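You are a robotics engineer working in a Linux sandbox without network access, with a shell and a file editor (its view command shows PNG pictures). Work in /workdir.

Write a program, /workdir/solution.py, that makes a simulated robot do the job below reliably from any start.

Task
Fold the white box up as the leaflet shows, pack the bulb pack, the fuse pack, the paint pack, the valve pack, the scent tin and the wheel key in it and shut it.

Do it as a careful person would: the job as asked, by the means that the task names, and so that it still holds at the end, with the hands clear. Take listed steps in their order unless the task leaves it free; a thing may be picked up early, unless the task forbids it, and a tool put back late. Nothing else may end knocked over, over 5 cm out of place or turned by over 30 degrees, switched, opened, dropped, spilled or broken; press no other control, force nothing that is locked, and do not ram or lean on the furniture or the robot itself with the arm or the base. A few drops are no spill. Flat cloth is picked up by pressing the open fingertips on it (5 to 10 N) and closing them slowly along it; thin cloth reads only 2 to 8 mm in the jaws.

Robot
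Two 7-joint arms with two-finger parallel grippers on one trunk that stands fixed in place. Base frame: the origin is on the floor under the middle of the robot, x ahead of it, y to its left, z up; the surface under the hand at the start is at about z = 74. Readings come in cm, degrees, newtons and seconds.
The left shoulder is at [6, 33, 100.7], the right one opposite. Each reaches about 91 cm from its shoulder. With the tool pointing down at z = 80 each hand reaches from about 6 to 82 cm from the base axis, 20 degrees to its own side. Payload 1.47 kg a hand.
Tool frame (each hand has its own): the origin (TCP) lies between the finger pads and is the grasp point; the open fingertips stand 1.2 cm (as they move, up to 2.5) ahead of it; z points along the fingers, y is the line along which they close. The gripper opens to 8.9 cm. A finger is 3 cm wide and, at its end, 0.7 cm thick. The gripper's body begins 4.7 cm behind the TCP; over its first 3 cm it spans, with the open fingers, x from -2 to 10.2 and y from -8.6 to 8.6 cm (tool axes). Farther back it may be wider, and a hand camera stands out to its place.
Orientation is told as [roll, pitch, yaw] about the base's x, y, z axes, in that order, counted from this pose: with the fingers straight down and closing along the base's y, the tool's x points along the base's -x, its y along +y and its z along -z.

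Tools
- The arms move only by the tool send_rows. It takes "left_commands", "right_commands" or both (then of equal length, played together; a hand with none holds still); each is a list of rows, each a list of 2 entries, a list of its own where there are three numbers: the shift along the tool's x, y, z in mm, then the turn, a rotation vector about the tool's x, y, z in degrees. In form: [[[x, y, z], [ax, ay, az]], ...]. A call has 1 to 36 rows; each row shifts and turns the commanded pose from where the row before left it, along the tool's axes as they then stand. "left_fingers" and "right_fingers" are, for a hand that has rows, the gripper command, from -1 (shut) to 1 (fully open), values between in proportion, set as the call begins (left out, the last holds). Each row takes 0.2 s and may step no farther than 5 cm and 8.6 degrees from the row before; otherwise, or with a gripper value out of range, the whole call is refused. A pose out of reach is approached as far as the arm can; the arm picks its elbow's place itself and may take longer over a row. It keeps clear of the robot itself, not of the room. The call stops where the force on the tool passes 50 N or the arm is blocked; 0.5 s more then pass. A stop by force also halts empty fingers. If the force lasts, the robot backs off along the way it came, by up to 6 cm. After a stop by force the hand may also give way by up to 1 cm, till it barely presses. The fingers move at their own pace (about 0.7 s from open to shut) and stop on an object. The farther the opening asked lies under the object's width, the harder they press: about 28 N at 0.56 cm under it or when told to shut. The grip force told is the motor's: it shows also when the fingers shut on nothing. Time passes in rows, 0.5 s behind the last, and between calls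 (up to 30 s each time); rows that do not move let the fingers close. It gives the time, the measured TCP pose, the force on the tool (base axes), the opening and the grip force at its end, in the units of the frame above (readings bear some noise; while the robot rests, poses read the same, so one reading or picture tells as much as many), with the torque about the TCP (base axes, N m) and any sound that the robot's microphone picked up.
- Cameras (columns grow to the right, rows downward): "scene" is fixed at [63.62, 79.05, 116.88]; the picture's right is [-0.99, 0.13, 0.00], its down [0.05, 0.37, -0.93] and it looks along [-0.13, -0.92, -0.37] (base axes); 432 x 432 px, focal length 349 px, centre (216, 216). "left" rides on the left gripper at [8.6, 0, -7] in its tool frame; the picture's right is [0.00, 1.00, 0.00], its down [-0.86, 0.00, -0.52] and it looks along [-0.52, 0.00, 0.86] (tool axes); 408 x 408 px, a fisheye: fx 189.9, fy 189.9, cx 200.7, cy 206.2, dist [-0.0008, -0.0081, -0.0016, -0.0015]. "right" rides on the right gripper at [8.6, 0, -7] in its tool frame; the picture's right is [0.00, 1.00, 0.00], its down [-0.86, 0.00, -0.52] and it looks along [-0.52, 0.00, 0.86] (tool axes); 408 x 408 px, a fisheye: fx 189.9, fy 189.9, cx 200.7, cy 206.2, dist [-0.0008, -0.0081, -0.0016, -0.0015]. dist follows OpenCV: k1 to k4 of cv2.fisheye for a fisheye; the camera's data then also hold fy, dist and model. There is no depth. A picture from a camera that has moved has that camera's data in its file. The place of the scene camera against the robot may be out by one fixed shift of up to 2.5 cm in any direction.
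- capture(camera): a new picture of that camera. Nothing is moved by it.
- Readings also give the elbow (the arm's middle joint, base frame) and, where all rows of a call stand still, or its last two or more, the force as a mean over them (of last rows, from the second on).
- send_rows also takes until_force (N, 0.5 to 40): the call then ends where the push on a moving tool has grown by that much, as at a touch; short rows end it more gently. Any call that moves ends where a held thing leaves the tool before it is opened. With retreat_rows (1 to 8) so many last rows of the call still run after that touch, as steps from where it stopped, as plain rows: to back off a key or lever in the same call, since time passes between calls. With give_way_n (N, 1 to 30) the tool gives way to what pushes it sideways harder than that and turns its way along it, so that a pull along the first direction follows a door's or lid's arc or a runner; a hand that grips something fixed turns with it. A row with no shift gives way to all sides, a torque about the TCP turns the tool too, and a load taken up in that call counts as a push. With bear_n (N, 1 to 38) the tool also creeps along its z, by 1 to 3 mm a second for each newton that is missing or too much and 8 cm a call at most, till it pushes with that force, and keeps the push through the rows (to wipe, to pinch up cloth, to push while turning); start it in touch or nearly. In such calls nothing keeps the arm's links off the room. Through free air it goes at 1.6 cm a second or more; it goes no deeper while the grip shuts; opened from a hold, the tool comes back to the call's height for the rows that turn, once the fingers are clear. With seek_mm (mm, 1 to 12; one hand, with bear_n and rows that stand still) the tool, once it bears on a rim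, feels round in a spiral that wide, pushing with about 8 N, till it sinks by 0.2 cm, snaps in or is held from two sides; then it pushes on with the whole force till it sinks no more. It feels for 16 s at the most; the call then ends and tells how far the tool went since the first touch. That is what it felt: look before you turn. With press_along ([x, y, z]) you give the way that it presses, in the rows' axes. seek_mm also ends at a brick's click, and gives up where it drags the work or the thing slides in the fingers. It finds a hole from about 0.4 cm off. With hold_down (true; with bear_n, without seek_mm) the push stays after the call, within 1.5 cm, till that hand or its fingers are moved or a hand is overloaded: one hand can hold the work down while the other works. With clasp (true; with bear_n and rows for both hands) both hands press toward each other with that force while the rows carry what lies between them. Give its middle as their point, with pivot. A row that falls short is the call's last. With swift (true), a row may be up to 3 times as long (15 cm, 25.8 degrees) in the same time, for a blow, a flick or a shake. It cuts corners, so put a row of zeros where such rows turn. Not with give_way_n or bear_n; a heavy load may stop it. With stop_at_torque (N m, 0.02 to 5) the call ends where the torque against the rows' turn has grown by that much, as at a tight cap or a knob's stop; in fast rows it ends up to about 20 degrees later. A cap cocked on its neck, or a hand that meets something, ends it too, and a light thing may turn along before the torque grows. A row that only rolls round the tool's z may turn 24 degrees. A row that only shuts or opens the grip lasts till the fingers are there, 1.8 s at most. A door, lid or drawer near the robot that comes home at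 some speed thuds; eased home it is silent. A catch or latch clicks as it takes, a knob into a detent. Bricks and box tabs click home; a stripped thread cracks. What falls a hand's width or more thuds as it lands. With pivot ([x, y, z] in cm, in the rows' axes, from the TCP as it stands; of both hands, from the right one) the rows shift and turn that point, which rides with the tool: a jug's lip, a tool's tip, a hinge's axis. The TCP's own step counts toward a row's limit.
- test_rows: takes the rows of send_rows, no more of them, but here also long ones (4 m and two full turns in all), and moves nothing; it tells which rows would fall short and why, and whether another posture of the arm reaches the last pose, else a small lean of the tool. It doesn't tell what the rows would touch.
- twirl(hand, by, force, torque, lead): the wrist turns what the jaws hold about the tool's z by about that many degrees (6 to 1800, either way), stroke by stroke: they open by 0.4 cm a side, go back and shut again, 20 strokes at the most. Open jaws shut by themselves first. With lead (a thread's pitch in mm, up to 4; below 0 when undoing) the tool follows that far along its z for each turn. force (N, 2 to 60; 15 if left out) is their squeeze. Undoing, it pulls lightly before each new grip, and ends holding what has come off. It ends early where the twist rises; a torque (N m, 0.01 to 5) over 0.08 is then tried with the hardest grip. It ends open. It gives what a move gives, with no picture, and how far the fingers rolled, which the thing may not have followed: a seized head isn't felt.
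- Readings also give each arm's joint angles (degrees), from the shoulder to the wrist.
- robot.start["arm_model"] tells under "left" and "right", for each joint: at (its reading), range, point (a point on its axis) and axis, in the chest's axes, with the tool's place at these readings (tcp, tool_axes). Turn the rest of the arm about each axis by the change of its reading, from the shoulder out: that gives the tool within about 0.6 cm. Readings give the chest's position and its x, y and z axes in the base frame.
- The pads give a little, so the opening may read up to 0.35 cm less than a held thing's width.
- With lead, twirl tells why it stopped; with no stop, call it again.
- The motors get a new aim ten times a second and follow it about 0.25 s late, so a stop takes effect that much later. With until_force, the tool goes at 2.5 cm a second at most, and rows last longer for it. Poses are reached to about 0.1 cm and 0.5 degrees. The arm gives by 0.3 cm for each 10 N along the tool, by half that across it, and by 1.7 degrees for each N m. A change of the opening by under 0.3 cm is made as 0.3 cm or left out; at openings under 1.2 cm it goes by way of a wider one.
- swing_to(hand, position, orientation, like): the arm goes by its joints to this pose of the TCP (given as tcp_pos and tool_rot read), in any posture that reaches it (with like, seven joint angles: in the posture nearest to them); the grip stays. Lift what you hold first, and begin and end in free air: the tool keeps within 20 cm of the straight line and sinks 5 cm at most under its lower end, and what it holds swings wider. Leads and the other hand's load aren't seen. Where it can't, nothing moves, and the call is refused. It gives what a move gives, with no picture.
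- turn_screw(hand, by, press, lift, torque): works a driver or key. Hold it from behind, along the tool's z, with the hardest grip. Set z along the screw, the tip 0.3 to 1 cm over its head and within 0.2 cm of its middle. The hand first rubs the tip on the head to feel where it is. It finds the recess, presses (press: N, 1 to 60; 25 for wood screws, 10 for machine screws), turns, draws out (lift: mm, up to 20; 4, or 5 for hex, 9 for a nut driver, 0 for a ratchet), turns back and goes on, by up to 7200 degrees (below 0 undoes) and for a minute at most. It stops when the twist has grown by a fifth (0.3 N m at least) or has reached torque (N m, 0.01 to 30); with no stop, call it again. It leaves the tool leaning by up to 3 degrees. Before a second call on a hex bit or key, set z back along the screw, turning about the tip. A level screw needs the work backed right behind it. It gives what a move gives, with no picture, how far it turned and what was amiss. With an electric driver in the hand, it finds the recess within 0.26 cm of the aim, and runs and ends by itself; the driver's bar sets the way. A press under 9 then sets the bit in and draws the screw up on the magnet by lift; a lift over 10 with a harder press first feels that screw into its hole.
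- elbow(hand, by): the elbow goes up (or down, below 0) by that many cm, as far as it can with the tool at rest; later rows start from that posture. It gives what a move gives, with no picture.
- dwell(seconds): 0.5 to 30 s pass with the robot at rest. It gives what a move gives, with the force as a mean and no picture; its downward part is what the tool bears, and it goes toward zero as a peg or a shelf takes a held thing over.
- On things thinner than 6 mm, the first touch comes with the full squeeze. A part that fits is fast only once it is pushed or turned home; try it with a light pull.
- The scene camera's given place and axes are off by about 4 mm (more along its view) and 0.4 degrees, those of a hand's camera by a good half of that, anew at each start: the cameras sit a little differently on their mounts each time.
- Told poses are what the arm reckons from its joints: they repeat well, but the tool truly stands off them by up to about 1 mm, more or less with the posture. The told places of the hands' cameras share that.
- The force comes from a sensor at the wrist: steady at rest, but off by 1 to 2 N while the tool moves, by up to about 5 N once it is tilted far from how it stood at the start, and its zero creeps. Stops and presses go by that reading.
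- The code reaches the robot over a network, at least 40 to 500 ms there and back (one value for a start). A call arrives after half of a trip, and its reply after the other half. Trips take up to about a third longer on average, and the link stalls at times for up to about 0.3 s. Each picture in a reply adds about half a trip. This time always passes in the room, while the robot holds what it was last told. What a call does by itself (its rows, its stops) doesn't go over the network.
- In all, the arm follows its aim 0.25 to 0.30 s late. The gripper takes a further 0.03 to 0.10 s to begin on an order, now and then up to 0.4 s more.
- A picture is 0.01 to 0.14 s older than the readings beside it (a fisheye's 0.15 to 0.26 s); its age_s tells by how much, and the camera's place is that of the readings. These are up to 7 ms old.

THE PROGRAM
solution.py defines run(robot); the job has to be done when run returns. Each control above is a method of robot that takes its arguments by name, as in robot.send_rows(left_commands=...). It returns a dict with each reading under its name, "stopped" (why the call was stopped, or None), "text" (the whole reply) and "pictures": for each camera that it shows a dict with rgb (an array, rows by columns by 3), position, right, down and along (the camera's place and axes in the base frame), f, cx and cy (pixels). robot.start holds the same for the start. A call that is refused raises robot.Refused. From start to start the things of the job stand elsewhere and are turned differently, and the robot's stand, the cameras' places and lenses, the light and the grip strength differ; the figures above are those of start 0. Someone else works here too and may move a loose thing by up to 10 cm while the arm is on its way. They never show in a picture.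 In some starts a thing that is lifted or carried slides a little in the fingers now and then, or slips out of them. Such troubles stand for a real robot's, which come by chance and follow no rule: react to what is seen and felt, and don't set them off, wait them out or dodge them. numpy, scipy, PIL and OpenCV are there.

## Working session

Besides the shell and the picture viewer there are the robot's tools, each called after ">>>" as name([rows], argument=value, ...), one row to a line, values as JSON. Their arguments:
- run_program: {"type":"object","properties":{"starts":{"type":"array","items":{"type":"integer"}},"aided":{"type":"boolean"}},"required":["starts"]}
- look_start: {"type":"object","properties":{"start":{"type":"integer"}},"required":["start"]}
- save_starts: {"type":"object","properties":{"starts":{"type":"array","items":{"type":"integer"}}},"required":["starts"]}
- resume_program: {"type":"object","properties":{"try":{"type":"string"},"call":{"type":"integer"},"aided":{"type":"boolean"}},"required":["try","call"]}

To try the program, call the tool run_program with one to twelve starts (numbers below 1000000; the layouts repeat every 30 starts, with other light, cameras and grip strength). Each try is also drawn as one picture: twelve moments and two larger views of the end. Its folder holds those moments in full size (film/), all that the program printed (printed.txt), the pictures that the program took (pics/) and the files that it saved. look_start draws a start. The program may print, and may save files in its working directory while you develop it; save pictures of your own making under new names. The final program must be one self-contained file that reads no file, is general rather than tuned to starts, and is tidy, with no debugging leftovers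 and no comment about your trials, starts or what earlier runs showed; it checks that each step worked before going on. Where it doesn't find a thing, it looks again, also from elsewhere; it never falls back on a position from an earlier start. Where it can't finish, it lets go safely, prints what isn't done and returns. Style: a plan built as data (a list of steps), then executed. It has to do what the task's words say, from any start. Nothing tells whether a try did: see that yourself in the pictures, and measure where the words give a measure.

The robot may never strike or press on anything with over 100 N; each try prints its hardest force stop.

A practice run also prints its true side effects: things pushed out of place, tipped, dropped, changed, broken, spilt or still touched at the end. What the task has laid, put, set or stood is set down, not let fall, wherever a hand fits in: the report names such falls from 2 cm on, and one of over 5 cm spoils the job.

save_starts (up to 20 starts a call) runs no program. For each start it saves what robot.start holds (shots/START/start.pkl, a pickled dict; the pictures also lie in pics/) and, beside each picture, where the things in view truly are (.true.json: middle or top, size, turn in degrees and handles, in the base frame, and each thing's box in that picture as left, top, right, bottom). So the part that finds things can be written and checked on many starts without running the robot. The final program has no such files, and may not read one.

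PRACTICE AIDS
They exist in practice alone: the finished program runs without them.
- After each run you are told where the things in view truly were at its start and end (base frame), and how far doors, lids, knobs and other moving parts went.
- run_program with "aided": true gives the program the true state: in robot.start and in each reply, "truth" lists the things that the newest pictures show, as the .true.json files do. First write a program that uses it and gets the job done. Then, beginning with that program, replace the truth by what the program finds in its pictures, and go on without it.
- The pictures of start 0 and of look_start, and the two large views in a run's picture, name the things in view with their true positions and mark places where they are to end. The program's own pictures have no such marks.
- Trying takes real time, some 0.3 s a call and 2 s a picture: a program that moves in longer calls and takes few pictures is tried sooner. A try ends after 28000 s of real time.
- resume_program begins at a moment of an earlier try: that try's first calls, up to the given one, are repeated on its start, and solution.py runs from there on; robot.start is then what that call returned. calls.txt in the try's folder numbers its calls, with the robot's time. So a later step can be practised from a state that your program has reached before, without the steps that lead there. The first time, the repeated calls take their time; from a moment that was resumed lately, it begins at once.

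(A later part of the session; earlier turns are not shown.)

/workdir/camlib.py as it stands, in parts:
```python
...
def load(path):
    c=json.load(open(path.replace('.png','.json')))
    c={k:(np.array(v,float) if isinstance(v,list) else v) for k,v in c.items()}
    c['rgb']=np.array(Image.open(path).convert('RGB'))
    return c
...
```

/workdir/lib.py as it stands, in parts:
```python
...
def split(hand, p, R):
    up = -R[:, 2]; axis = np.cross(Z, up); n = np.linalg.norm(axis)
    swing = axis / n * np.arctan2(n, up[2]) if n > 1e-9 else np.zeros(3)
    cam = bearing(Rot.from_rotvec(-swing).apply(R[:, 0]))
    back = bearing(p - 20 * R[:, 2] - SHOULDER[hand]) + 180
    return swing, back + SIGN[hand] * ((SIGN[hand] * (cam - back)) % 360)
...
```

```bash
cd /workdir && cat src/a_geometry.py src/e_rig.py src/f_look.py src/i_plan.py
```

```text
"""Fold the white mailer box, pack the six things in it and shut it.

The flat blank is laid along the table's edge so that a finger gets under its panels. One hand holds
it down while the other folds each panel past square, because the creases spring back. The hand
cameras measure the box and its folds after every step. Lengths are in cm, angles in degrees.
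"""
from collections import namedtuple
from contextlib import suppress
from functools import partial
from itertools import product

import cv2
import numpy as np
from scipy.ndimage import map_coordinates
from scipy.optimize import least_squares, minimize
from scipy.spatial.transform import Rotation

X, Y, Z = np.eye(3)
TABLE = 74.0
SIGN = {'left': 1, 'right': -1}
TRIES = 4


class Trouble(Exception):
    """A step went wrong; it may be tried again after a new look."""


# ---------------------------------------------------------------- geometry

def vec(*values):
    return np.array(values, float)


def norm(v):
    return float(np.linalg.norm(v))


def unit(v):
    return v / (np.linalg.norm(v, axis=-1, keepdims=True) + 1e-12)


def cos(angle):
    return np.cos(np.radians(angle))


def sin(angle):
    return np.sin(np.radians(angle))


def wrap(angle, period=360):
    return (angle + period / 2) % period - period / 2


def heading(angle):
    return vec(cos(angle), sin(angle), 0)


def bearing(v):
    return float(np.degrees(np.arctan2(v[1], v[0])))


def spin(rotvec):
    return Rotation.from_rotvec(np.radians(rotvec)).as_matrix()


def turn(a, b):
    """Rotation vector from orientation a to orientation b, in the axes of a."""
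    return np.degrees(Rotation.from_matrix(a.T @ b).as_rotvec())


def tool(camera=0, toward=0, lean=0):
    """Fingers down with the camera on the given bearing, the wrist then leant toward another bearing."""
    x = heading(camera)
    return spin(heading(toward + 90) * lean) @ np.c_[x, np.cross(-Z, x), -Z]



# ---------------------------------------------------------------- moving the arms

DOWN = np.diag([-1.0, 1.0, -1.0])
REACH = 2.48                                   # of the shut fingertips, ahead of the TCP
TIP = (0, 0, REACH)                            # spots on the shut fingertips, in tool axes
CAMERA_EDGE, BACK_EDGE = (1.48, 0, REACH), (-1.48, 0, REACH)
REAR_FACE, FORE_FACE = (0, -0.52, REACH), (0, 0.52, REACH)
REST, PLAIN = vec(46, 22, TABLE + 31), [15, 0, 0, 120, 0, 60, 0]       # a resting hand's place and joint angles


def shoulder(hand):
    return vec(6, 33 * SIGN[hand], 100.7)


def slack(hand, pose):
    """How much farther the arm could stretch."""
    point, along = pose[0], pose[1][:, 2]
    back = shoulder(hand) - point + 24.7 * along
    return 64.9 - norm(back - 7.6 * unit(back - (back @ along) * along))


def within_reach(hand, pose):
    """The pose, leant toward the shoulder as far as it takes to reach it."""
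    axis = heading(bearing(shoulder(hand) - pose[0]) + 90)
    poses = [(pose[0], spin(axis * lean) @ pose[1]) for lean in range(0, 40, 3)]
    return next((leant for leant in poses if slack(hand, leant) > 1.5), poses[-1])


def tip_ahead(gap):
    """How far the fingertips stand ahead of the TCP at this opening."""
    return np.sqrt(30.25 - (gap / 2 - 0.895) ** 2) - 2.95


def lowest_spot(rot):
    return (*(vec(1.48, 0.52) * np.clip(-20 * rot[2, :2], -1, 1)), REACH)


def raised(pose, by):
    return pose[0] + Z * by, pose[1]


def wrist_angles(hand, pose):
    """A pose's lean as a rotation vector, and its camera's bearing counted from the wrist's stop."""
    point, rot = pose
    axis = np.cross(rot[:, 2], Z)
    lean = unit(axis) * np.degrees(np.arctan2(norm(axis), -rot[2, 2]))
    arm = bearing(point - 20 * rot[:, 2] - shoulder(hand))
    return lean, arm + wrap(bearing(spin(-lean) @ rot[:, 0]) - arm)


def leg(hand, start, end, step, angle):
    """Poses, one for each row, that lead straight from start to end."""
    (lean0, camera0), (lean1, camera1) = wrist_angles(hand, start), wrist_angles(hand, end)
    if norm(turn(start[1], end[1])) < 20:
        camera1 = camera0 + wrap(camera1 - camera0)
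    rows = max(norm(end[0] - start[0]) / step, (norm(lean1 - lean0) + abs(camera1 - camera0)) / angle, 0.5)
    return [(start[0] + (end[0] - start[0]) * t,
             spin(lean0 + (lean1 - lean0) * t) @ tool(camera0 + (camera1 - camera0) * t))
            for t in np.linspace(0, 1, int(np.ceil(rows - 1e-6)) + 1)[1:]]


class Rig:
    """The two arms. A pose is the TCP's position and the tool's axes, in the base frame."""

    def __init__(self, robot):
        self.robot, self.reading = robot, robot.start
        self.aim = {hand: self.pose(hand) for hand in SIGN}
        self.trail = {hand: [] for hand in SIGN}               # the way each hand came
        self.pushes = {}                                       # what the hands that hold something down press with
        self.mounts = {hand: np.zeros(6) for hand in SIGN}
        self.clicks = 0                                        # heard so far

    def pose(self, hand):
        rot = Rotation.from_euler('xyz', self.reading[hand + '_tool_rot'], degrees=True).as_matrix()
        return vec(*self.reading[hand + '_tcp_pos']), rot @ DOWN

    def force(self, hand):
        return vec(*self.reading[hand + '_contact_force'])

    def gap(self, hand):
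        return self.reading[hand + '_finger_gap']

    def gripping(self, hand, newtons=1.5):
        return self.reading[hand + '_grip_force'] > newtons and 'left the tool' not in self.reading['text']

    def shot(self, hand):
        picture = self.robot.capture(camera=hand)['pictures'][hand]
        return Shot(hand, picture, self.gap(hand), self.mounts[hand])

    def wait(self, seconds):
        self.reading = self.robot.dwell(seconds=seconds)

    def play(self, paths, gap, touch):
        """One call. Returns whether the paths were followed to their ends."""
        order = {} if touch is None else {'until_force': touch}
        for hand, path in paths.items():
            order[hand + '_commands'] = [[(10 * (q - p) @ rot).tolist(), turn(rot, then).tolist()]
                                         for (p, rot), (q, then) in zip([self.aim[hand]] + path, path)]
            if gap is not None:
                order[hand + '_fingers'] = float(np.clip(gap / 4.44 - 1, -1, 1))
        try:
            self.reading = self.robot.send_rows(**order)
        except self.robot.Refused as refusal:
            raise Trouble(f'a move was refused: {refusal}')
        text, stopped = self.reading['text'], self.reading['stopped']
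        short = 'out of reach' in text or 'would meet' in text
        self.clicks += text.count('click')
        for hand, path in paths.items():
            self.aim[hand] = self.pose(hand) if stopped or short else path[-1]
            last = np.argmin([norm(p - self.aim[hand][0]) for p, _ in path]) if stopped or short else len(path)
            self.trail[hand] += path[:last]
            self.pushes.pop(hand, None)
        eased = [hand for hand, (newtons, zero) in self.pushes.items()
                 if stopped and (self.force(hand) - zero)[2] < newtons / 3]        # a stop takes both hands' push off
        self.aim.update({hand: self.pose(hand) for hand in SIGN if hand in eased or f'({hand} hand)' in text})
        if short:
            raise Trouble('a pose is out of reach')
        if stopped and 'left the tool' not in text and 'as much as was asked' not in text:
            raise Trouble(f'the arm was stopped: {stopped}')
        for hand in eased:
            self.bear(hand, *self.pushes[hand])
        return not stopped

    def move(self, ways, gap=None, step=4.0, angle=8.0, still=0, touch=None):
        """Take each hand through its poses. Returns False if a touch or a thing leaving the grip ended it."""
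        paths = {}
        for hand, way in ways.items():
            paths[hand] = [self.aim[hand]]
            for pose in way or [self.aim[hand]]:
                paths[hand] += leg(hand, paths[hand][-1], pose, step, angle)
        count = max(map(len, paths.values())) + still
        paths = {hand: path + path[-1:] * (count - len(path)) for hand, path in paths.items()}
        return all(self.play({hand: path[i:i + 36] for hand, path in paths.items()}, gap, touch)
                   for i in range(1, count, 36))

    def go(self, hand, *way, **options):
        return self.move({hand: way}, **options)

    def over(self, hand, goal, height):
        """The way to a pose that keeps the TCP at least this high above the table until it is over the goal."""
        return [within_reach(hand, raised(pose, max(0, TABLE + height - pose[0][2])))
                for pose in (self.aim[hand], goal)] + [goal]

    def bear(self, hand, newtons, zero):
        """Shift the aim of a touching hand till it presses straight down with this force."""
        for _ in range(4):
            excess = self.force(hand) - zero - Z * newtons
            if norm(excess) < 0.15 * newtons + 1:
                break
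            point, rot = self.aim[hand]
            out = unit((point - shoulder(hand)) * (1, 1, 0))
            shift = excess * (0.035, 0.035, 0.05) + 0.02 * (out * excess[2] + Z * (out @ excess))
            self.go(hand, (point + shift, rot), step=0.5)
        self.pushes[hand] = newtons, zero

    def lift_off(self, *hands, by=8):
        """Take the push off straight upward, so that nothing is dragged along."""
        self.move({hand: [raised(self.pose(hand), 0.1), raised(self.pose(hand), by)] for hand in hands})
        self.trail.update({hand: [] for hand in hands})

    def pressing(self, hand):
        return hand in self.pushes or self.force(hand)[2] > 8

    def back_out(self, hand, height):
        """Leave the way the hand came, as far as the first place at this height."""
        if self.pressing(hand):
            return self.lift_off(hand)
        way = self.trail[hand][::-1]
        clear = [i for i, (point, _) in enumerate(way) if point[2] > TABLE + height - 0.5]
        self.go(hand, *way[:clear[0] + 1 if clear else None])

    def rest(self, hand):
        """Swing an arm into its plain posture, high above the table."""
        self.go(hand, raised(self.aim[hand], max(0, REST[2] - self.aim[hand][0][2])))
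        with suppress(self.robot.Refused):
            self.reading = self.robot.swing_to(hand=hand, position=(REST * (1, SIGN[hand], 1)).tolist(),
                                               orientation=[0, 0, 180], like=PLAIN)
        self.aim[hand], self.trail[hand] = self.pose(hand), []

    def untwist(self, *hands):
        """An arm twists at the shoulder over many moves; left so, it runs into its stops."""
        for hand in hands:
            if abs(self.reading[hand + '_joint angles'][2]) > 15:
                self.rest(hand)


# ---------------------------------------------------------------- looking

CAMERA = (8.6, 0, -7)
ROLLED = dict.fromkeys(('front wall', 'wall top', 'inner wall', 'far side', 'near side', 'far front ear',
                        'near front ear'), 90.0)
READ_TOGETHER = {'front wall': ('front wall', 'wall top'), 'wall top': ('front wall', 'wall top'),
                 'lid': ('back wall', 'lid')}
VIEWS = ((48, 33, 10), (66, 33, 25), (48, 18, 10), (52, 50, 15), (66, 18, 25))     # camera x, |y|, lean


class Job:
    """What is known of the scene so far."""

    def __init__(self, robot):
        self.rig = Rig(robot)
        self.edge = self.box = None
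        self.bare = np.zeros(MAP.shape[:2], bool)              # where the table has been seen bare
        self.things = {}                                       # those that lie loose
        self.packed = set()                                    # those that lie in their places in the box
        self.marks = set()                                     # what was felt or heard to be done
        self.held = None                                       # the hand that carries a thing
        self.missed = []                                       # grips that failed on things in the box
        self.doubts = []                                       # where a hand stood when the box seemed moved

    def clear_height(self):
        """A height of the TCP at which the fingers pass over everything."""
        return max(self.box.top() if self.box else 0, 8) + 6

    def boxed(self, point, margin=0.0):
        return 'locked' in self.marks and self.box.encloses(point, margin)

    def on_table(self, point):
        outline = cv2.convexHull(np.int32(np.argwhere(self.bare)[:, ::-1]))
        return (point[0] > self.edge and not self.boxed(point)
                and cv2.pointPolygonTest(outline, tuple(cells(point)), False) >= 0)

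    def note_bare(self, shots):
        for shot in shots:
            bare = np.uint8(shot.from_above()[0] & (MAP[..., 0] > self.edge))
            _, labels = cv2.connectedComponents(cv2.morphologyEx(bare, cv2.MORPH_OPEN, np.ones((3, 3), np.uint8)))
            self.bare |= (labels > 0) & (np.bincount(labels.ravel())[labels] > 1500)

    def find_boxed(self, shots, name):
        return find_thing([shot for shot in shots if self.boxed(shot.eye, -1.5)], name, self.boxed, self.edge, self.box)

    def note_things(self, shots, names):
        """Look for these things on the table and in the box; the key last, since dark faces of others resemble it."""
        found = {}
        for name in names:
            known = {**self.things, **{other: in_place(self.box, other) for other in self.packed}, **found}
            others = [solid(thing) for other, thing in known.items() if other != name and name == 'wheel key']

            def loose(point):
                return self.on_table(point) and all(distance_to(other, point) > 1.1 for other in others)

            thing = find_thing(shots, name, loose, self.edge) or self.find_boxed(shots, name)
            if thing:
                found[name] = thing
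        self.things.update(found)
        return found


def camera_pose(point, rot):
    return vec(*point) - rot @ vec(*CAMERA), rot


def locate_box(job, shots, turns):
    """Search the whole table for the box as it is folded now."""
    prior = job.box or Box(0, 0, 90)
    fits = [fit_box(shots, search_box(shot, prior, turns, job.edge), reaches=(8, 4, 2)) for shot in shots]
    return max(fits, key=partial(agreement, shots))


def survey(job, attempt=0):
    """Look the table over from more and more places till the box and the loose things are found."""
    rig, shots = job.rig, box_views(job, 15 * attempt) if 'locked' in job.marks else []
    wanted = [name for name in KINDS if name not in job.packed]
    job.things = {}
    rig.untwist(*SIGN)
    for number, (x, y, lean) in enumerate(VIEWS):
        rot = tool(0, 180, lean)
        poses = {hand: camera_pose((x, sign * (y + 4 * attempt), TABLE + 38), rot) for hand, sign in SIGN.items()}
        rig.move({hand: rig.over(hand, pose, job.clear_height()) for hand, pose in poses.items()}, gap=0, still=2)
        new = [rig.shot(hand) for hand in SIGN]
        shots += new
        job.edge = job.edge or table_edge(new)
        if job.edge is None:
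            continue
        job.note_bare(new)
        if job.box is None:
            box = locate_box(job, new, np.arange(0, 360, 5))
            job.box = box if agreement(new, box) > 0.55 else None
        if number and len(job.note_things(shots, wanted)) == len(wanted) and job.box:
            return


def surveyed(job, attempt=0):
    return job.box is not None and len(job.things) + len(job.packed) == len(KINDS)


def box_views(job, camera=0, spread=0, close=None):
    """Pictures from over the front and over the lid, or from close on both sides of a line across the box."""
    rig, box = job.rig, job.box
    front = (3, -2 - spread, 24) if 'locked' in job.marks and not box.folds['base'] else (4, -13 - spread, 33)
    eyes = (front, (4, 27 + spread, 33)) if close is None else ((3, close - 11, 25), (3, close + 14, 25))
    poses = {box.fore: box.at(eyes[0], tool(camera), CAMERA), box.rear: box.at(eyes[1], tool(-camera), CAMERA)}
    rig.move({hand: rig.over(hand, pose, job.clear_height()) for hand, pose in poses.items()}, gap=0, still=2)
    shots = [rig.shot(hand) for hand in poses]
    rig.untwist(*SIGN)
    return shots


def measure_box(shots, box, names):
    box = fit_box(shots, box, reaches=(10, 5, 3))
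    for name in names:
        box = read_folds(shots, box, READ_TOGETHER.get(name, (name,)))
    bent = [name for name in NAMES if box.folds[name] > 8 and not (name in ROLLED and box.folds['inner wall'])]
    return fit_box(shots, box, bent, reaches=(4, 2, 2))


def look(job, folds=(), close=None):
    """Measure where the box is and read the named folds; from more places, if one seems short of its angle."""
    folds, shots = dict(folds), []
    for view in ((0, 0, close), (25, 4), (-25, 0)):
        new = box_views(job, *view)
        box = measure_box(new, job.box, folds)
        if job.box.folds['back wall'] > 25 and not job.packed:
            other = measure_box(new, job.box.rocked(not job.box.folds['base']), folds)
            box = max(box, other, key=partial(agreement, new))
        if agreement(new, box) < 0.55:
            other = measure_box(new, locate_box(job, new, np.arange(-48, 49, 4)), folds)
            box = max(box, other, key=partial(agreement, new))
        if job.box.folds['inner wall']:        # the edges of the double wall are easily taken for each other
            starts = (Box(*box.world((0, v, 0))[:2], box.lid, job.box.folds) for v in (-0.8, 0.8))
            box = max(box, *(measure_box(new, start, folds) for start in starts), key=partial(agreement, new))
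        if agreement(new, box) > 0.4:
            shots = [shot for shot in shots if agreement([shot], box) > 0.4] + new
            moved = norm(box.centre - job.box.centre)
            job.box = measure_box(shots, box, folds) if len(shots) > 2 else box
            if moved < 5 and job.box.folded(folds):
                break
    if not shots:
        raise Trouble('the box is not to be made out')
    return shots


def confirm(job, hand):
    """Make sure, with the hands where they are, that nobody has moved the box since it was measured."""
    here = job.rig.pose(hand)[0]
    if any(norm(here - place) < 0.6 for place in job.doubts):              # a full look has cleared that doubt
        return
    shots = [job.rig.shot(camera) for camera in SIGN]
    box = fit_box(shots, job.box, reaches=(8, 4, 2))
    if agreement(shots, box) < 0.35 or norm(box.centre - job.box.centre) > 1.3 or abs(box.lid - job.box.lid) > 2.5:
        job.doubts.append(here)
        raise Trouble('the box seems to have been moved')


def calibrate(job, attempt):
    """Find how the cameras sit on their mounts, from views of the flat blank with the wrists turned."""
    shots = box_views(job, 110, 8) + box_views(job)
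    job.box = fit_box(shots, job.box, mounts=job.rig.mounts, reaches=(6, 3, 2, 2))
    if agreement(shots, job.box) > 0.6:
        job.marks.add('calibrated')
        edge = table_edge(shots[2:])
        job.edge = edge if edge and abs(edge - job.edge) < 1 else job.edge
    else:
        job.rig.mounts = {hand: np.zeros(6) for hand in SIGN}


# ---------------------------------------------------------------- the plan

Step = namedtuple('Step', 'what act observe done needs tries', defaults=[(), TRIES])


def folding(what, act, folds, needs=(), close=None, **settings):
    """A step that is done when the cameras see each named fold at its angle or more."""
    return Step(what, partial(act, **settings), partial(look, folds=folds, close=close),
                lambda job, attempt: job.box.folded(folds, slack=max(0, 2 * attempt - 2)), needs)


def packing():
    """A step for each thing; each needs those before it to be still in their places."""
    steps = []
    for name in KINDS:
        steps.append(Step(f'pack the {name}', partial(pack, name=name), partial(take_stock, name=name),
                          partial(stowed, name=name), [*steps, PULL, FIND], tries=7))
    return steps


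def stowed(job, attempt, name):
    return name in job.packed or name + ' left' in job.marks


def marked(mark):
    return lambda job, attempt: mark in job.marks


def restock(job):
    if not surveyed(job):
        survey(job)


def starting(name, **settings):
    """A step that opens a far crease a little. That is too little to be seen; the fold that follows shows it."""
    return Step(f'start the {name}', partial(start_far_panel, name=name, **settings), look,
                lambda job, attempt: name + ' started' in job.marks or job.box.folds[name] > 55, [ALIGN])


def look_at_front(job):
    """The front wall stays upright only when the inner wall is wedged behind it."""
    job.box = job.box.moved(folds={'inner wall': 0})
    shots = look(job, {'front wall': 0})
    if job.box.folds['front wall'] > 80:
        job.box = fit_box(shots, job.box.moved(folds=ROLLED), reaches=(4, 2, 2))


def look_at_lid(job):
    """From above, the open box has much the same edges as the shut one; but it shows what is in it."""
    shots = look(job, {'lid': SHUT})
    if sum(job.find_boxed(shots, name) is not None for name in KINDS) > 2 or agreement(shots, job.box) < 0.6:
        job.box = read_folds(shots, job.box, READ_TOGETHER['lid'], steepest=70)


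SHUT = 86
FIND = Step('find the box and the things', survey, lambda job: None, surveyed)
ALIGN = Step("lay the blank along the table's edge", align, look, aligned, tries=8)
STAND = Step('stand the box on its base', drag, look, upright)
PULL = Step('pull the box onto the table', partial(drag, inward=INWARD), look, on_the_table)
START_SIDE = starting('far side', clamp='fore', lifter='rear', v=(-1, 3), width=WALL, reach=14.95, top=50)
ROLL_FRONT = Step('roll the front wall over the ears', roll_front_wall, look_at_front,
                  lambda job, attempt: 'pinched' in job.marks and job.box.folds['inner wall'] > 80)
START_WING = starting('far wing', clamp='rear', lifter='fore', v=(22, 20), width=TUCK, reach=13.6, top=54)
START_BACK = folding('start the back wall', start_back_wall, {'back wall': 13}, [ALIGN])
RAISE_BACK = folding('raise the back wall', raise_back_wall, {'back wall': 38}, [STAND, START_BACK])
PACKING = packing()
PLAN = [
    FIND,
    Step('make room for the folding', make_room, restock, room_made, tries=8),
    Step('true up the cameras', calibrate, lambda job: None, marked('calibrated'), [ALIGN]),
    folding('fold the far side up', fold_far_panel, {'far side': 70}, [START_SIDE], name='far side', holder='rear',
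            pin=(-1, 1, tool(60, 120, 20), 25), v=0, width=WALL, top=140, limit=10, seconds=20),
    folding('fold the near side up', fold_near_panel, {'near side': 70}, [ALIGN], name='near side',
            pin=(2, -1, tool(0, -70, 20), 25), v=2, width=WALL, top=140, limit=10, seconds=20),
    folding('turn the back ears in', fold_ears, {'far back ear': 80, 'near back ear': 80},
            close=EAR, which='back', least=80, top=150, seconds=9),
    folding('turn the front ears in', fold_ears, {'far front ear': 62, 'near front ear': 62},
            close=-EAR, which='front', least=62, top=140, seconds=2),
    folding('crease the top of the front wall', crease_wall_top, {'wall top': 42}, [ALIGN]),
    folding('raise the front wall', raise_front_wall, {'front wall': 35}, [ALIGN]),
    ROLL_FRONT,
    Step('lock the front wall', lock_front_wall, look, marked('locked'), [ROLL_FRONT]),
    RAISE_BACK,
    folding('fold the flap in', fold_flap, {'flap': 40}, [STAND]),
    folding('fold the far wing in', fold_far_panel, {'far wing': 84}, [START_WING], name='far wing', holder='fore',
            pin=(-1, 21, tool(-60, -120, 20), 28), v=21.5, width=TUCK, top=153, limit=16, seconds=12),
    folding('fold the near wing in', fold_near_panel, {'near wing': 84}, [ALIGN], name='near wing',
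            pin=(1, 19.5, tool(0, -80, 25), 28), v=21.5, width=TUCK, top=153, limit=16, seconds=12),
    PULL,
    RAISE_BACK,
    *PACKING,
    Step('shut the lid', shut_lid, look_at_lid, lambda job, attempt: job.box.folded({'lid': SHUT}),
         [*PACKING, PULL, RAISE_BACK]),
]


def recover(job):
    """After a mishap: take what is held back as far as it goes, set it down and bring both hands clear."""
    rig, hand = job.rig, job.held
    if hand:
        (origin, _), *way = rig.trail[hand]
        with suppress(Trouble):
            carry(job, *way[::-1])
        if job.held:
            set_down(job, raised(rig.aim[hand], origin[2] - rig.aim[hand][0][2]), anyhow=True)
    for hand in sorted(SIGN, key=rig.pressing):
        rig.back_out(hand, job.clear_height())


def withdraw(job):
    for hand in SIGN:
        with suppress(Trouble):
            job.rig.rest(hand)


def goes_through(job, step, stage, *arguments):
    """Run one stage of a step, and recover if it meets with trouble."""
    job.rig.trail.update({hand: [] for hand in SIGN if hand != job.held})
    try:
        stage(job, *arguments)
        return True
    except Trouble as trouble:
        print(f'While trying to {step.what}: {trouble}.')
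    with suppress(Trouble):
        recover(job)
    return False


def carry_out(job, step):
    """Do a step till it is seen to be done. Returns whether it is."""
    for attempt in range(step.tries):
        if step.done(job, attempt):
            return True
        if not all(carry_out(job, needed) for needed in step.needs):
            return False
        goes_through(job, step, step.act, attempt)
        if not any(goes_through(job, step, step.observe) for _ in range(2)):
            return False
    return step.done(job, step.tries)


def run(robot):
    job, steps = Job(robot), list(PLAN)
    withdraw(job)
    while steps and carry_out(job, steps[0]):
        del steps[0]
    withdraw(job)
    undone = '; '.join(step.what for step in steps)
    print(f'Not done: {undone}.' if undone else 'The box is folded, packed and shut.')
```

```bash
cd /workdir && cat src/d_things.py && cat tmp/cap.py && ls runs/095_start158 && grep -n "capture" runs/095_start158/calls.txt | sed -n '1,400p' | tail -120 | tr '\n' ';'
```

```text
# ---------------------------------------------------------------- finding the things to pack

def black_metal(shot):
    core = (shot.bright < -0.5) & (np.hypot(shot.red + 0.2, shot.blue - 0.33) < 0.22)
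    return (cv2.dilate(np.uint8(core), np.ones((3, 3), np.uint8)) > 0) & (shot.blue < 0.55) & (shot.red > -0.42)


def black_on_card(red, blue, bright):
    """Shadows on the card are as dark as the metal, but warmer."""
    return (bright < -0.6) & (blue - red > 0.03) & (np.hypot(red, blue) < 0.2)


def tinted(low, high, least):
    """A test for a range of hues of some strength, on a picture's tones as they stand beside the card's."""
    def test(red, blue, bright):
        hue = np.degrees(np.arctan2(blue, red))
        return (np.hypot(red, blue) > least) & (hue > low) & (hue < high)

    return test


Kind = namedtuple('Kind', 'size round on_card on_wood share', defaults=[0.17])     # share: of it that shows its colour
KINDS = {
    'bulb pack': Kind((6.2, 3.8, 3.4), False, tinted(-70, -25, 0.32),
                      lambda s: (s.red > 0.22) & (s.blue < -0.55 * s.red - 0.1)),
    'fuse pack': Kind((5.2, 4.0, 2.0), False, tinted(-175, -120, 0.08), lambda s: (s.red < -0.42) & (s.blue < 0.25)),
    'paint pack': Kind((8.4, 2.7, 2.7), False, tinted(-18, 25, 0.22),
                       lambda s: (s.red > 0.33) & (s.blue > -0.3 * s.red)),
    'valve pack': Kind((7.0, 3.6, 2.2), False, tinted(95, 145, 0.18), lambda s: (s.blue > 0.56) & (s.red < -0.3)),
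    'scent tin': Kind((5.2, 5.2, 2.7), True, tinted(-105, -73, 0.3), lambda s: (np.abs(s.red + 0.1) < 0.25)
                      & (s.bright > -0.2) & (s.red + 0.55 * s.blue < -0.16) & (s.blue < 0.1)),
    'wheel key': Kind((2.8, 2.8, 3.6), True, black_on_card, black_metal, 0.6),
}
# Each thing's place in the box (a, v), and how its length is turned from v. The jaws close along a.
PLACES = {'bulb pack': (5.5, -2.5, 0), 'fuse pack': (-1.2, 4.4, 90), 'paint pack': (-6.65, -1.5, 0),
          'valve pack': (-1.0, -2.2, 0), 'scent tin': (5.4, 3.9, 0), 'wheel key': (-6.65, 5.0, 0)}
Thing = namedtuple('Thing', 'name foot yaw size merit')        # size: along yaw, across it, upright
CIRCLE = np.array([heading(angle)[:2] for angle in range(0, 360, 20)])
HEADROOM = 4.3                                 # under the shut lid; a taller thing stands on its end or its rim


def solid(thing):
    """Points whose hull is the thing."""
    if KINDS[thing.name].round:
        rings = ((0.5, 0), (0.5, 0.6), (0.4, 1)) if thing.name == 'wheel key' else ((0.5, 0), (0.5, 1))
        points = [(*(radius * way), z) for radius, z in rings for way in CIRCLE]
        if thing.size[2] > HEADROOM:
            points = [(x, z - 0.5, y + 0.5) for x, y, z in points]
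    else:
        points = [(x, y, z) for x in (-0.5, 0.5) for y in (-0.5, 0.5) for z in (0, 1)]
    return thing.foot + (np.array(points) * thing.size) @ spin(Z * thing.yaw).T


def in_place(box, name):
    a, v, angle = PLACES[name]
    return Thing(name, box.world((a, v, CARD)), box.lid + angle, KINDS[name].size, 1)


def lies_well(box, thing):
    """Whether a thing lies near its place, and leaves room for the lid, the flap and the wings."""
    a, v, _ = box.local(solid(thing)).T
    near = norm(thing.foot - in_place(box, thing.name).foot) < 2.5
    return near and thing.size[2] < HEADROOM and np.abs(a).max() < 9.3 and v.min() > -6.5


def stances(name):
    """The sizes with which a thing can lie on the table, the usual one first."""
    a, b, c = KINDS[name].size
    return [(a, b, c)] if name == 'wheel key' else list(dict.fromkeys([(a, b, c), (a, c, b), (b, c, a)]))


def depth_in(shot, thing, pixels):
    """How far each pixel lies inside the thing's silhouette."""
    hull = cv2.convexHull(np.float32(shot.project(solid(thing))))[:, 0]
    inward = unit((np.roll(hull, -1, 0) - hull)[:, ::-1] * (-1, 1))
    return (pixels @ inward.T - np.sum(hull * inward, 1)).min(1)


def wide_parts(mask, radius):
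    """The parts of a mask that a disc of this radius reaches while it stays inside."""
    cores = cv2.distanceTransform(np.uint8(mask), cv2.DIST_L2, 5) > radius
    return cv2.distanceTransform(np.uint8(~cores), cv2.DIST_L2, 5) < 1.3 * radius


def fit_thing(shot, name, own, known, seed, boxed):
    """The pose near a pixel in which the thing's silhouette covers its own colour and no bare wood."""
    length, _, height = KINDS[name].size
    floor = TABLE + boxed * CARD
    place = shot.on_plane(seed, floor + height / 2)
    scale = shot.focal[0] / norm(place - shot.eye)
    near = known & (np.hypot(*(np.indices(own.shape) - seed[::-1, None, None])) < (length + 1.5) * scale)
    card = wide_parts(~shot.wood & (shot.bright > 0.1), 3.2 * scale)[near]     # too wide to be a pack's label
    pixels, own, bright = np.argwhere(near)[:, ::-1], own[near], shot.bright[near]
    wood = shot.wood[near] & ~own & (not boxed)
    if wood.any():
        wood &= bright < np.percentile(bright[wood], 80) + 0.22
    if boxed:                                  # a pack's label looks like the card, but a round thing has none
        evidence, clear = own - (0.3 if KINDS[name].round else 0.04), 1.0 * ~own
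    else:
        evidence = np.select([own, wood, card, bright > -0.6], [1.0, -0.8, 0.0, 0.7], 0.2)
        clear = np.select([own, wood, bright > 0.25], [0.0, 1.0, 0.7], 0.0)

    def thing_at(p, size):
        return Thing(name, vec(p[0], p[1], floor), 20 * p[2], size, 0)

    def cost(p, size):
        return -evidence @ np.clip(depth_in(shot, thing_at(p, size), pixels) / 3 + 0.7, 0, 1)

    fits = []
    for rank, size in enumerate(stances(name)):
        starts = [vec(place[0] + dx, place[1] + dy, yaw) for dx in (-1.5, 0, 1.5) for dy in (-1.5, 0, 1.5)
                  for yaw in ((0,) if KINDS[name].round and not rank else np.arange(0, 9, 1.5))]
        start = min(starts, key=lambda p: cost(p, size))
        best = minimize(cost, start, (size,), 'Nelder-Mead', options={
            'initial_simplex': start + 0.7 * np.eye(4, 3), 'xatol': 0.02, 'fatol': 1, 'maxfev': 120})
        fits.append((best.fun * (0.88 if rank and not KINDS[name].round else 1), thing_at(best.x, size)))
    thing = min(fits, key=lambda fit: fit[0])[1]
    depth = depth_in(shot, thing, pixels)
    inside, around = depth > 0.5, (depth < -2) & (depth > -3 - 0.4 * scale)
    area = cv2.contourArea(cv2.convexHull(np.float32(shot.project(solid(thing)))))
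    if inside.sum() < 0.5 * area or not around.any() or shot.usable[near][inside].mean() < 0.95:
        return None
    coloured = min(1, own[inside].mean() / KINDS[name].share)
    return thing._replace(merit=(1 - wood[inside].mean()) ** 2 * clear[around].mean() * coloured)


def find_thing(shots, name, allowed, edge, box=None):
    """The best match for the named thing on the table, or else in a box, at a place that allowed(point) accepts."""
    found = []
    for shot in shots:
        grid = np.moveaxis(np.indices(shot.usable.shape)[::-1], 0, -1)
        if box:
            known = shot.usable > 0
            inside = known & box.encloses(shot.on_plane(grid, TABLE + 3), -0.7)
            own = inside & KINDS[name].on_card(*(t - np.median(t[inside]) for t in (shot.red, shot.blue, shot.bright)))
        else:
            known = shot.on_plane(grid, TABLE)[..., 0] > edge + 0.4
            own = KINDS[name].on_wood(shot) & (shot.usable > 0) & known
        count, labels = cv2.connectedComponents(cv2.dilate(np.uint8(own), np.ones((7, 7), np.uint8)))
        for label in range(1, count):
            pixels = np.argwhere((labels == label) & own)[:, ::-1]
            place = shot.on_plane(pixels.mean(0), TABLE + 2)
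            sight = shot.eye - place
            area = len(pixels) * (norm(sight) / shot.focal[0]) ** 2
            if 1.2 < area < 70 and sight[2] > 0.62 * norm(sight) and allowed(place):
                found.append(fit_thing(shot, name, own, known, pixels.mean(0), box is not None))
    found = [thing for thing in found if thing and thing.merit > 0.55 and allowed(thing.foot)]
    return max(found, key=lambda thing: thing.merit, default=None)


def distance_to(points, place):
    """How far a place lies outside the hull of some points, seen from above; below 0 inside."""
    return -cv2.pointPolygonTest(cv2.convexHull(np.float32(points[:, :2])), (float(place[0]), float(place[1])), True)
"""cap.py run call ... : sheet of pictures of a run without a dev log; negative numbers count captures from the end"""
import glob,cv2,sys,numpy as np
def caps(d):
    c=[int(l.split()[0]) for l in open(d+'/calls.txt') if 'capture' in l]
    p=sorted([f for f in glob.glob(d+'/pics/*.png') if not f.split('/')[-1].startswith('000_')],key=lambda f:int(f.split('/')[-1].split('_')[0]))
    return dict(zip(c,p[-len(c):]))
def sheet(ims,n):
    ims+= [np.zeros_like(ims[0])]*(-len(ims)%n)
    cv2.imwrite('/workdir/tmp/m.png',np.vstack([np.hstack(ims[i:i+n]) for i in range(0,len(ims),n)]))
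if __name__=='__main__':
    P=caps(glob.glob('/workdir/runs/'+sys.argv[1]+'*')[0]); ims=[]
    for c in map(int,sys.argv[2:]):
        c=list(P)[c] if c<0 else c
        im=cv2.resize(cv2.imread(P[c]),None,fx=1.2,fy=1.2,interpolation=cv2.INTER_CUBIC)[:400]; cv2.putText(im,str(c)+P[c][-9:-4],(5,20),0,0.6,(0,255,255),2); ims.append(im)
    sheet(ims,3)
calls.txt
film
film.png
pics
printed.txt
solution.py
119:119 257.6 s capture;130:130 299.7 s capture;131:131 299.9 s capture;136:136 312.2 s capture;137:137 312.3 s capture;148:148 341.3 s capture;149:149 341.4 s capture;155:155 355.3 s capture;156:156 355.4 s capture;163:163 380.4 s capture;164:164 380.5 s capture;170:170 398.5 s capture;171:171 398.6 s capture;178:178 421.3 s capture;179:179 421.4 s capture;185:185 438.9 s capture;186:186 439.1 s capture;218:218 493.4 s capture;219:219 493.5 s capture;233:233 515.5 s capture;234:234 515.7 s capture;240:240 529.5 s capture;241:241 529.6 s capture;248:248 549.0 s capture;249:249 549.1 s capture;257:257 566.8 s capture;258:258 567.0 s capture;265:265 591.1 s capture;266:266 591.3 s capture;273:273 609.0 s capture;274:274 609.2 s capture;280:280 625.2 s capture;281:281 625.4 s capture;290:290 647.2 s capture;291:291 647.3 s capture;299:299 667.5 s capture;300:300 667.7 s capture;306:306 689.0 s capture;307:307 689.2 s capture;314:314 705.8 s capture;315:315 706.0 s capture;326:326 736.8 s capture;327:327 736.9 s capture;333:333 753.8 s capture;334:334 753.9 s capture;347:347 786.5 s capture;348:348 786.7 s capture;357:357 810.2 s capture;358:358 810.4 s capture;364:364 825.9 s capture;365:365 826.1 s capture;372:372 851.7 s capture;373:373 851.9 s capture;378:378 864.1 s capture;389:389 888.2 s capture;390:390 888.4 s capture;393:393 897.5 s capture;406:406 922.6 s capture;417:417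 947.9 s capture;418:418 948.0 s capture;421:421 957.2 s capture;432:432 983.1 s capture;433:433 983.3 s capture;438:438 996.4 s capture;451:451 1028.8 s capture;452:452 1028.9 s capture;454:454 1032.9 s capture;455:455 1033.1 s capture;457:457 1037.1 s capture;458:458 1037.2 s capture;460:460 1040.1 s capture;461:461 1040.2 s capture;465:465 1046.7 s capture;466:466 1046.8 s capture;468:468 1050.8 s capture;469:469 1050.9 s capture;471:471 1054.1 s capture;472:472 1054.3 s capture;474:474 1057.1 s capture;475:475 1057.3 s capture;479:479 1063.7 s capture;480:480 1063.8 s capture;482:482 1067.9 s capture;483:483 1068.0 s capture;485:485 1071.3 s capture;486:486 1071.4 s capture;488:488 1074.2 s capture;489:489 1074.4 s capture;493:493 1080.8 s capture;494:494 1081.0 s capture;496:496 1084.9 s capture;497:497 1085.0 s capture;499:499 1088.2 s capture;500:500 1088.4 s capture;502:502 1091.2 s capture;503:503 1091.4 s capture;507:507 1097.7 s capture;508:508 1097.8 s capture;510:510 1101.7 s capture;511:511 1101.9 s capture;513:513 1105.1 s capture;514:514 1105.2 s capture;516:516 1108.0 s capture;517:517 1108.2 s capture;521:521 1114.6 s capture;522:522 1114.7 s capture;526:526 1122.1 s capture;527:527 1122.2 s capture;529:529 1125.4 s capture;530:530 1125.6 s capture;532:532 1128.4 s capture;533:533 1128.6 s capture;537:537 1135.2 s capture;538:538 1135.3 s capture;542:542 1142.5 s capture;543:543 1142.7 s capture;545:545 1145.9 s capture;546:546 1146.0 s capture;548:548 1148.9 s capture;549:549 1149.0 s capture;
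```

```bash
cd /workdir && sed -n 430,462p runs/095_start158/calls.txt | tr '\n' ';'; python tmp/cap.py 095_start158 438 451 452 454 457 460; ls runs/095_start158/pics | head -5; cp tmp/m.png tmp/m158.png
```

```text
430 978.5 s send_rows;431 983.0 s send_rows;432 983.1 s capture;433 983.3 s capture;434 984.8 s send_rows;435 986.7 s swing_to;436 991.7 s send_rows;437 996.3 s send_rows;438 996.4 s capture;439 998.5 s send_rows;440 1000.5 s send_rows;441 1002.5 s send_rows;442 1004.4 s send_rows;443 1006.3 s send_rows;444 1008.1 s send_rows;445 1010.0 s send_rows;446 1011.8 s send_rows;447 1020.5 s send_rows;448 1024.0 s send_rows;449 1024.8 s send_rows;450 1028.7 s send_rows;451 1028.8 s capture;452 1028.9 s capture;453 1032.8 s send_rows;454 1032.9 s capture;455 1033.1 s capture;456 1037.0 s send_rows;457 1037.1 s capture;458 1037.2 s capture;459 1040.0 s send_rows;460 1040.1 s capture;461 1040.2 s capture;462 1042.7 s send_rows;000_left.json
000_left.png
000_right.json
000_right.png
000_scene.json
```

View /workdir/tmp/m158.png

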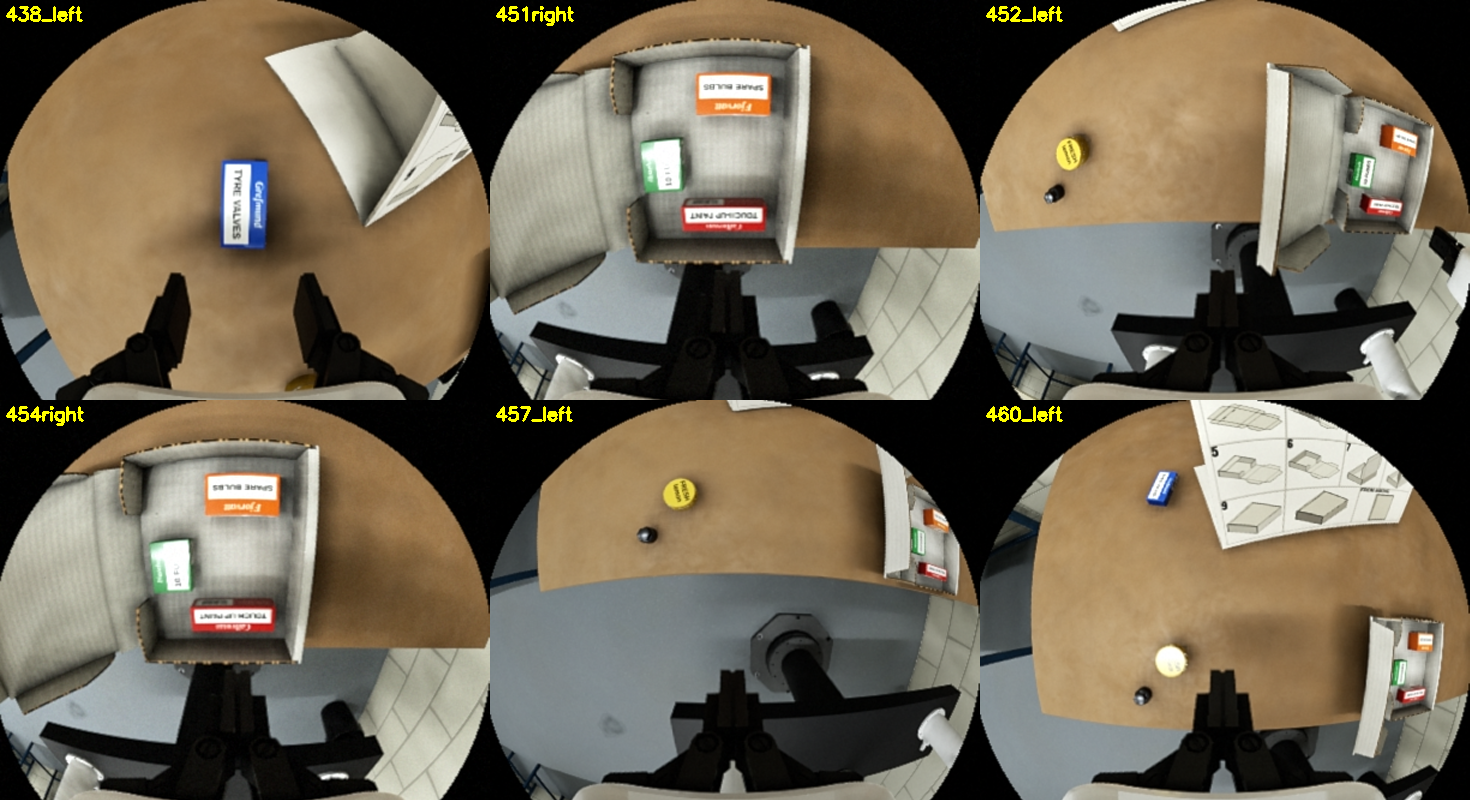

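```bash
cd /workdir && ls shots | wc -l && ls shots/8 shots/8/pics 2>/dev/null && python - <<'E'
import json,glob,numpy as np
rows=[]
for s in range(30):
    T={}
    for f in glob.glob(f'shots/{s}/**/*.true.json',recursive=True):
        d=json.load(open(f))
        L=d if isinstance(d,list) else d.get('things',d)
        for t in L:
            T[t['name']]=t
    if s==8: print(json.dumps(list(T.values()))[:1800])
    out=[]
    for n,t in T.items():
        p=t.get('middle') or t.get('top')
        if p and any(k in n for k in ('pack','tin','key')):
            d=np.hypot(p[0]-6,abs(p[1])-33)
            out.append((round(d),n,[round(x) for x in p[:2]]))
    print(s,sorted(out)[::-1][:3],len(out))
E
```

```text
30
shots/8:
pics
start.pkl

shots/8/pics:
000_left.json
000_left.png
000_left.true.json
000_right.json
000_right.png
000_right.true.json
000_scene.json
000_scene.png
000_scene.true.json
0 [] 0
1 [] 0
2 [] 0
3 [] 0
4 [] 0
5 [] 0
6 [] 0
7 [] 0
[{"name": "white box", "centre": [58.1, -1.5, 74.1], "size": [20.3, 16.3, 0.3], "yaw": 2.0, "tilt": 0, "foot_top_z": [74.0, 74.3], "box": [73, 178, 156, 257]}, {"name": "bulb pack", "centre": [64.9, -37.2, 75.7], "size": [6.2, 3.8, 3.4], "yaw": 72.0, "tilt": 0, "foot_top_z": [74.0, 77.4], "box": [19, 227, 40, 249]}, {"name": "white box inside", "top": [58.1, -1.3, 74.3], "size": [17.6, 12.6], "yaw": 2.0}, {"name": "fuse pack", "centre": [79.7, -39.0, 75.0], "size": [5.2, 4.0, 2.0], "yaw": 17.0, "tilt": 0, "foot_top_z": [74.0, 76.0], "box": [37, 258, 55, 276]}, {"name": "paint pack", "centre": [74.9, -28.5, 75.3], "size": [8.4, 2.7, 2.7], "yaw": 149.0, "tilt": 0, "foot_top_z": [74.0, 76.7], "box": [51, 251, 66, 275]}, {"name": "valve pack", "centre": [82.7, 43.5, 75.1], "size": [7.0, 3.6, 2.2], "yaw": 165.0, "tilt": 0, "foot_top_z":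 [74.0, 76.2]}, {"name": "scent tin", "centre": [59.6, 41.0, 75.3], "size": [5.2, 5.2, 2.7], "yaw": -165.0, "tilt": 0, "foot_top_z": [74.0, 76.7], "box": [286, 219, 310, 244]}, {"name": "wheel key", "centre": [53.2, 46.5, 75.8], "size": [2.8, 2.8, 3.6], "yaw": 174.0, "tilt": 0, "foot_top_z": [74.0, 77.6], "box": [318, 200, 333, 216]}, {"name": "white box left lid wing", "centre": [45.7, 18.9, 74.1], "handles": [[44.3, 20.0, 74.1]], "moves": "turns", "axis": [-0.04, 1.0, 0.0], "pivot": [47.6, 18.7, 74.1], "now": 0.0, "shut_open": [90.0, 0.0], "box": [167, 156, 242, 180]}, {"name": "white box left back ear", "centre": [45.1, 8.5, 74.1], "handles": [[46.0, 10.6, 74.1]], "moves": "turns", "axis": [1.0, 0.04, 0.0], "pivot": [45.2, 5.8, 74.1], "now": 0.0, "shut_open": [90.0, 0.0], "box": [132, 154, 165, 177]}, {"name": "white box lid", "centre": [57.2, 19.1, 74.1], "moves": "turns", "axis": [1.0, 0.04, 0.0], "pivot": [57.6, 11.4, 74.1], "now": 0.0, 
8 [] 0
9 [] 0
10 [] 0
11 [] 0
12 [] 0
13 [] 0
14 [] 0
15 [] 0
16 [] 0
17 [] 0
18 [] 0
19 [] 0
20 [] 0
21 [] 0
22 [] 0
23 [] 0
24 [] 0
25 [] 0
26 [] 0
27 [] 0
28 [] 0
29 [] 0
```

```bash
cd /workdir && python - <<'E'
import json,glob,numpy as np
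D=[]
for s in range(30):
    T={}
    for f in glob.glob(f'shots/{s}/**/*.true.json',recursive=True):
        for t in json.load(open(f)):
            T[t['name']]=t
    out=[]
    for n,t in T.items():
        p=t.get('centre')
        if p and any(k in n for k in ('pack',' tin','key')):
            d=np.hypot(p[0]-6,abs(p[1])-33); D.append((d,p[0],p[1]))
            out.append((round(d),n.split()[0],[round(x) for x in p[:2]]))
    print(s,sorted(out)[::-1][:3],len(out))
D=np.array(D); print(np.percentile(D[:,0],[0,25,50,75,90,95,100]), D[:,1].min(),D[:,1].max(),np.abs(D[:,2]).min(),np.abs(D[:,2]).max())
E
grep -n "MAP\|CELL" src/c_vision.py | head; cat src/c_vision.py | sed -n 1,75p
```

```text
6:CELL = 0.5                                     # the map of the table top
7:MAP_X, MAP_Y = np.arange(20, 110, CELL), np.arange(-80, 80, CELL)
8:MAP = np.stack([*np.meshgrid(MAP_X, MAP_Y, indexing='ij'), np.full((len(MAP_X), len(MAP_Y)), TABLE)], -1)
13:    return np.stack([points[..., 1] - MAP_Y[0], points[..., 0] - MAP_X[0]], -1) / CELL
66:        uv = self.project(MAP)
173:    evidence = np.pad((np.float32(white) - np.float32(bare)) * (MAP[..., 0] > edge), pad)
183:        found.append((best, angle, MAP[row, column] - box.centre))

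# ---------------------------------------------------------------- pictures

WOOD = vec(144, 112, 75)
GLARE = 0.3                                    # pixels by which white card looks larger than it is
CELL = 0.5                                     # the map of the table top
MAP_X, MAP_Y = np.arange(20, 110, CELL), np.arange(-80, 80, CELL)
MAP = np.stack([*np.meshgrid(MAP_X, MAP_Y, indexing='ij'), np.full((len(MAP_X), len(MAP_Y)), TABLE)], -1)


def cells(points):
    """Map column and row of points, as OpenCV draws them."""
    return np.stack([points[..., 1] - MAP_Y[0], points[..., 0] - MAP_X[0]], -1) / CELL


def pick(image, uv, order=1):
    return map_coordinates(image, [uv[..., 1], uv[..., 0]], order=order, mode='constant')


class Shot:
    """A picture from a hand's camera, with what is needed to measure in it."""

    def __init__(self, hand, picture, gap, mount):
        self.hand = hand
        self.told = vec(*picture['position']), np.array([picture[k] for k in ('right', 'down', 'along')], float)
        self.focal = vec(picture['f'], picture.get('fy', picture['f']))
        self.middle = vec(picture['cx'], picture['cy']) - 0.5
        self.lens = np.r_[np.asarray(picture.get('dist', np.zeros(4)), float)[::-1], 1.0]
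        self.remount(mount)
        self.rgb = cv2.GaussianBlur(np.asarray(picture['rgb'], np.float32), (0, 0), 0.6)
        red, green, blue = np.moveaxis(self.rgb, -1, 0)
        self.light = np.log(green + 20)
        self.warmth = (red - blue) / (red + blue + 20)
        rows, columns = np.indices(red.shape)
        off = (np.stack([columns, rows], -1) - self.middle) / self.focal * 190
        fingers = np.abs(np.abs(off[..., 0]) - 8.4 * gap) < 22 + 1.5 * gap + np.clip(off[..., 1] - 50, 0, 50) * 1.7
        hand_itself = (off[..., 1] > 100) | (fingers & (off[..., 1] > 12))
        self.usable = ((np.hypot(off[..., 0], off[..., 1]) < 196) & ~hand_itself).astype(np.float32)
        warm = (self.usable > 0) & (self.warmth > 0.17) & (self.warmth < 0.45) & (red > 1.1 * green)
        tone = np.log(self.rgb + 8)
        tone -= np.median(tone[warm], 0) if warm.sum() > 3000 else np.log(WOOD + 8)
        self.bright = tone[..., 1]             # brightness, redness and blueness beside the wood's
        self.red, self.blue = tone[..., 0] - self.bright, tone[..., 2] - self.bright
        self.wood = (np.abs(self.blue + 0.02) < 0.2) & (np.abs(self.red + 0.55 * self.blue) < 0.12)

    def remount(self, mount):
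        """Correct the told place of the camera by a shift and a turn in its own axes."""
        self.eye, self.axes = self.told[0] + mount[:3] @ self.told[1], spin(mount[3:]) @ self.told[1]

    def project(self, points):
        q = (points - self.eye) @ self.axes.T
        r = np.hypot(q[..., 0], q[..., 1]) + 1e-9
        angle = np.minimum(np.arctan2(r, q[..., 2]), 1.4)
        return self.middle + self.focal * q[..., :2] * (angle * np.polyval(self.lens, angle ** 2) / r)[..., None]

    def on_plane(self, uv, z):
        flat = (np.asarray(uv, float) - self.middle) / self.focal
        angle = radius = np.minimum(np.linalg.norm(flat, axis=-1, keepdims=True), 1.2)
        for _ in range(4):
            angle = radius / np.polyval(self.lens, angle ** 2)
        ray = np.concatenate([unit(flat) * np.sin(angle), np.cos(angle)], -1) @ self.axes
        return self.eye + ray * (z - self.eye[2]) / np.minimum(ray[..., 2:], -1e-3)

    def from_above(self):
        """Maps of the table's plane: where it shows bare wood, and where something white."""
        uv = self.project(MAP)
        seen = pick(self.usable, uv, 0) > 0
        wood, blue, bright = (pick(np.float32(image), uv) for image in (self.wood, self.blue, self.bright))
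        return seen & (wood > 0.5), seen & (blue > 0.22) & (blue < 0.55) & (bright > 0.1)

    def edge_strength(self, uv, normal, offsets, faint=0.15):
        """How much each place along the normals looks like an edge of card, from 0 to 1; a faint step gives half."""
        places = uv[:, None] + normal[:, None] * offsets[:, None]
        step = normal[:, None] * 0.9
        light, warmth = (pick(image, places + step) - pick(image, places - step)Traceback (most recent call last):
  File "<stdin>", line 7, in <module>
TypeError: string indices must be integers, not 'str'
```

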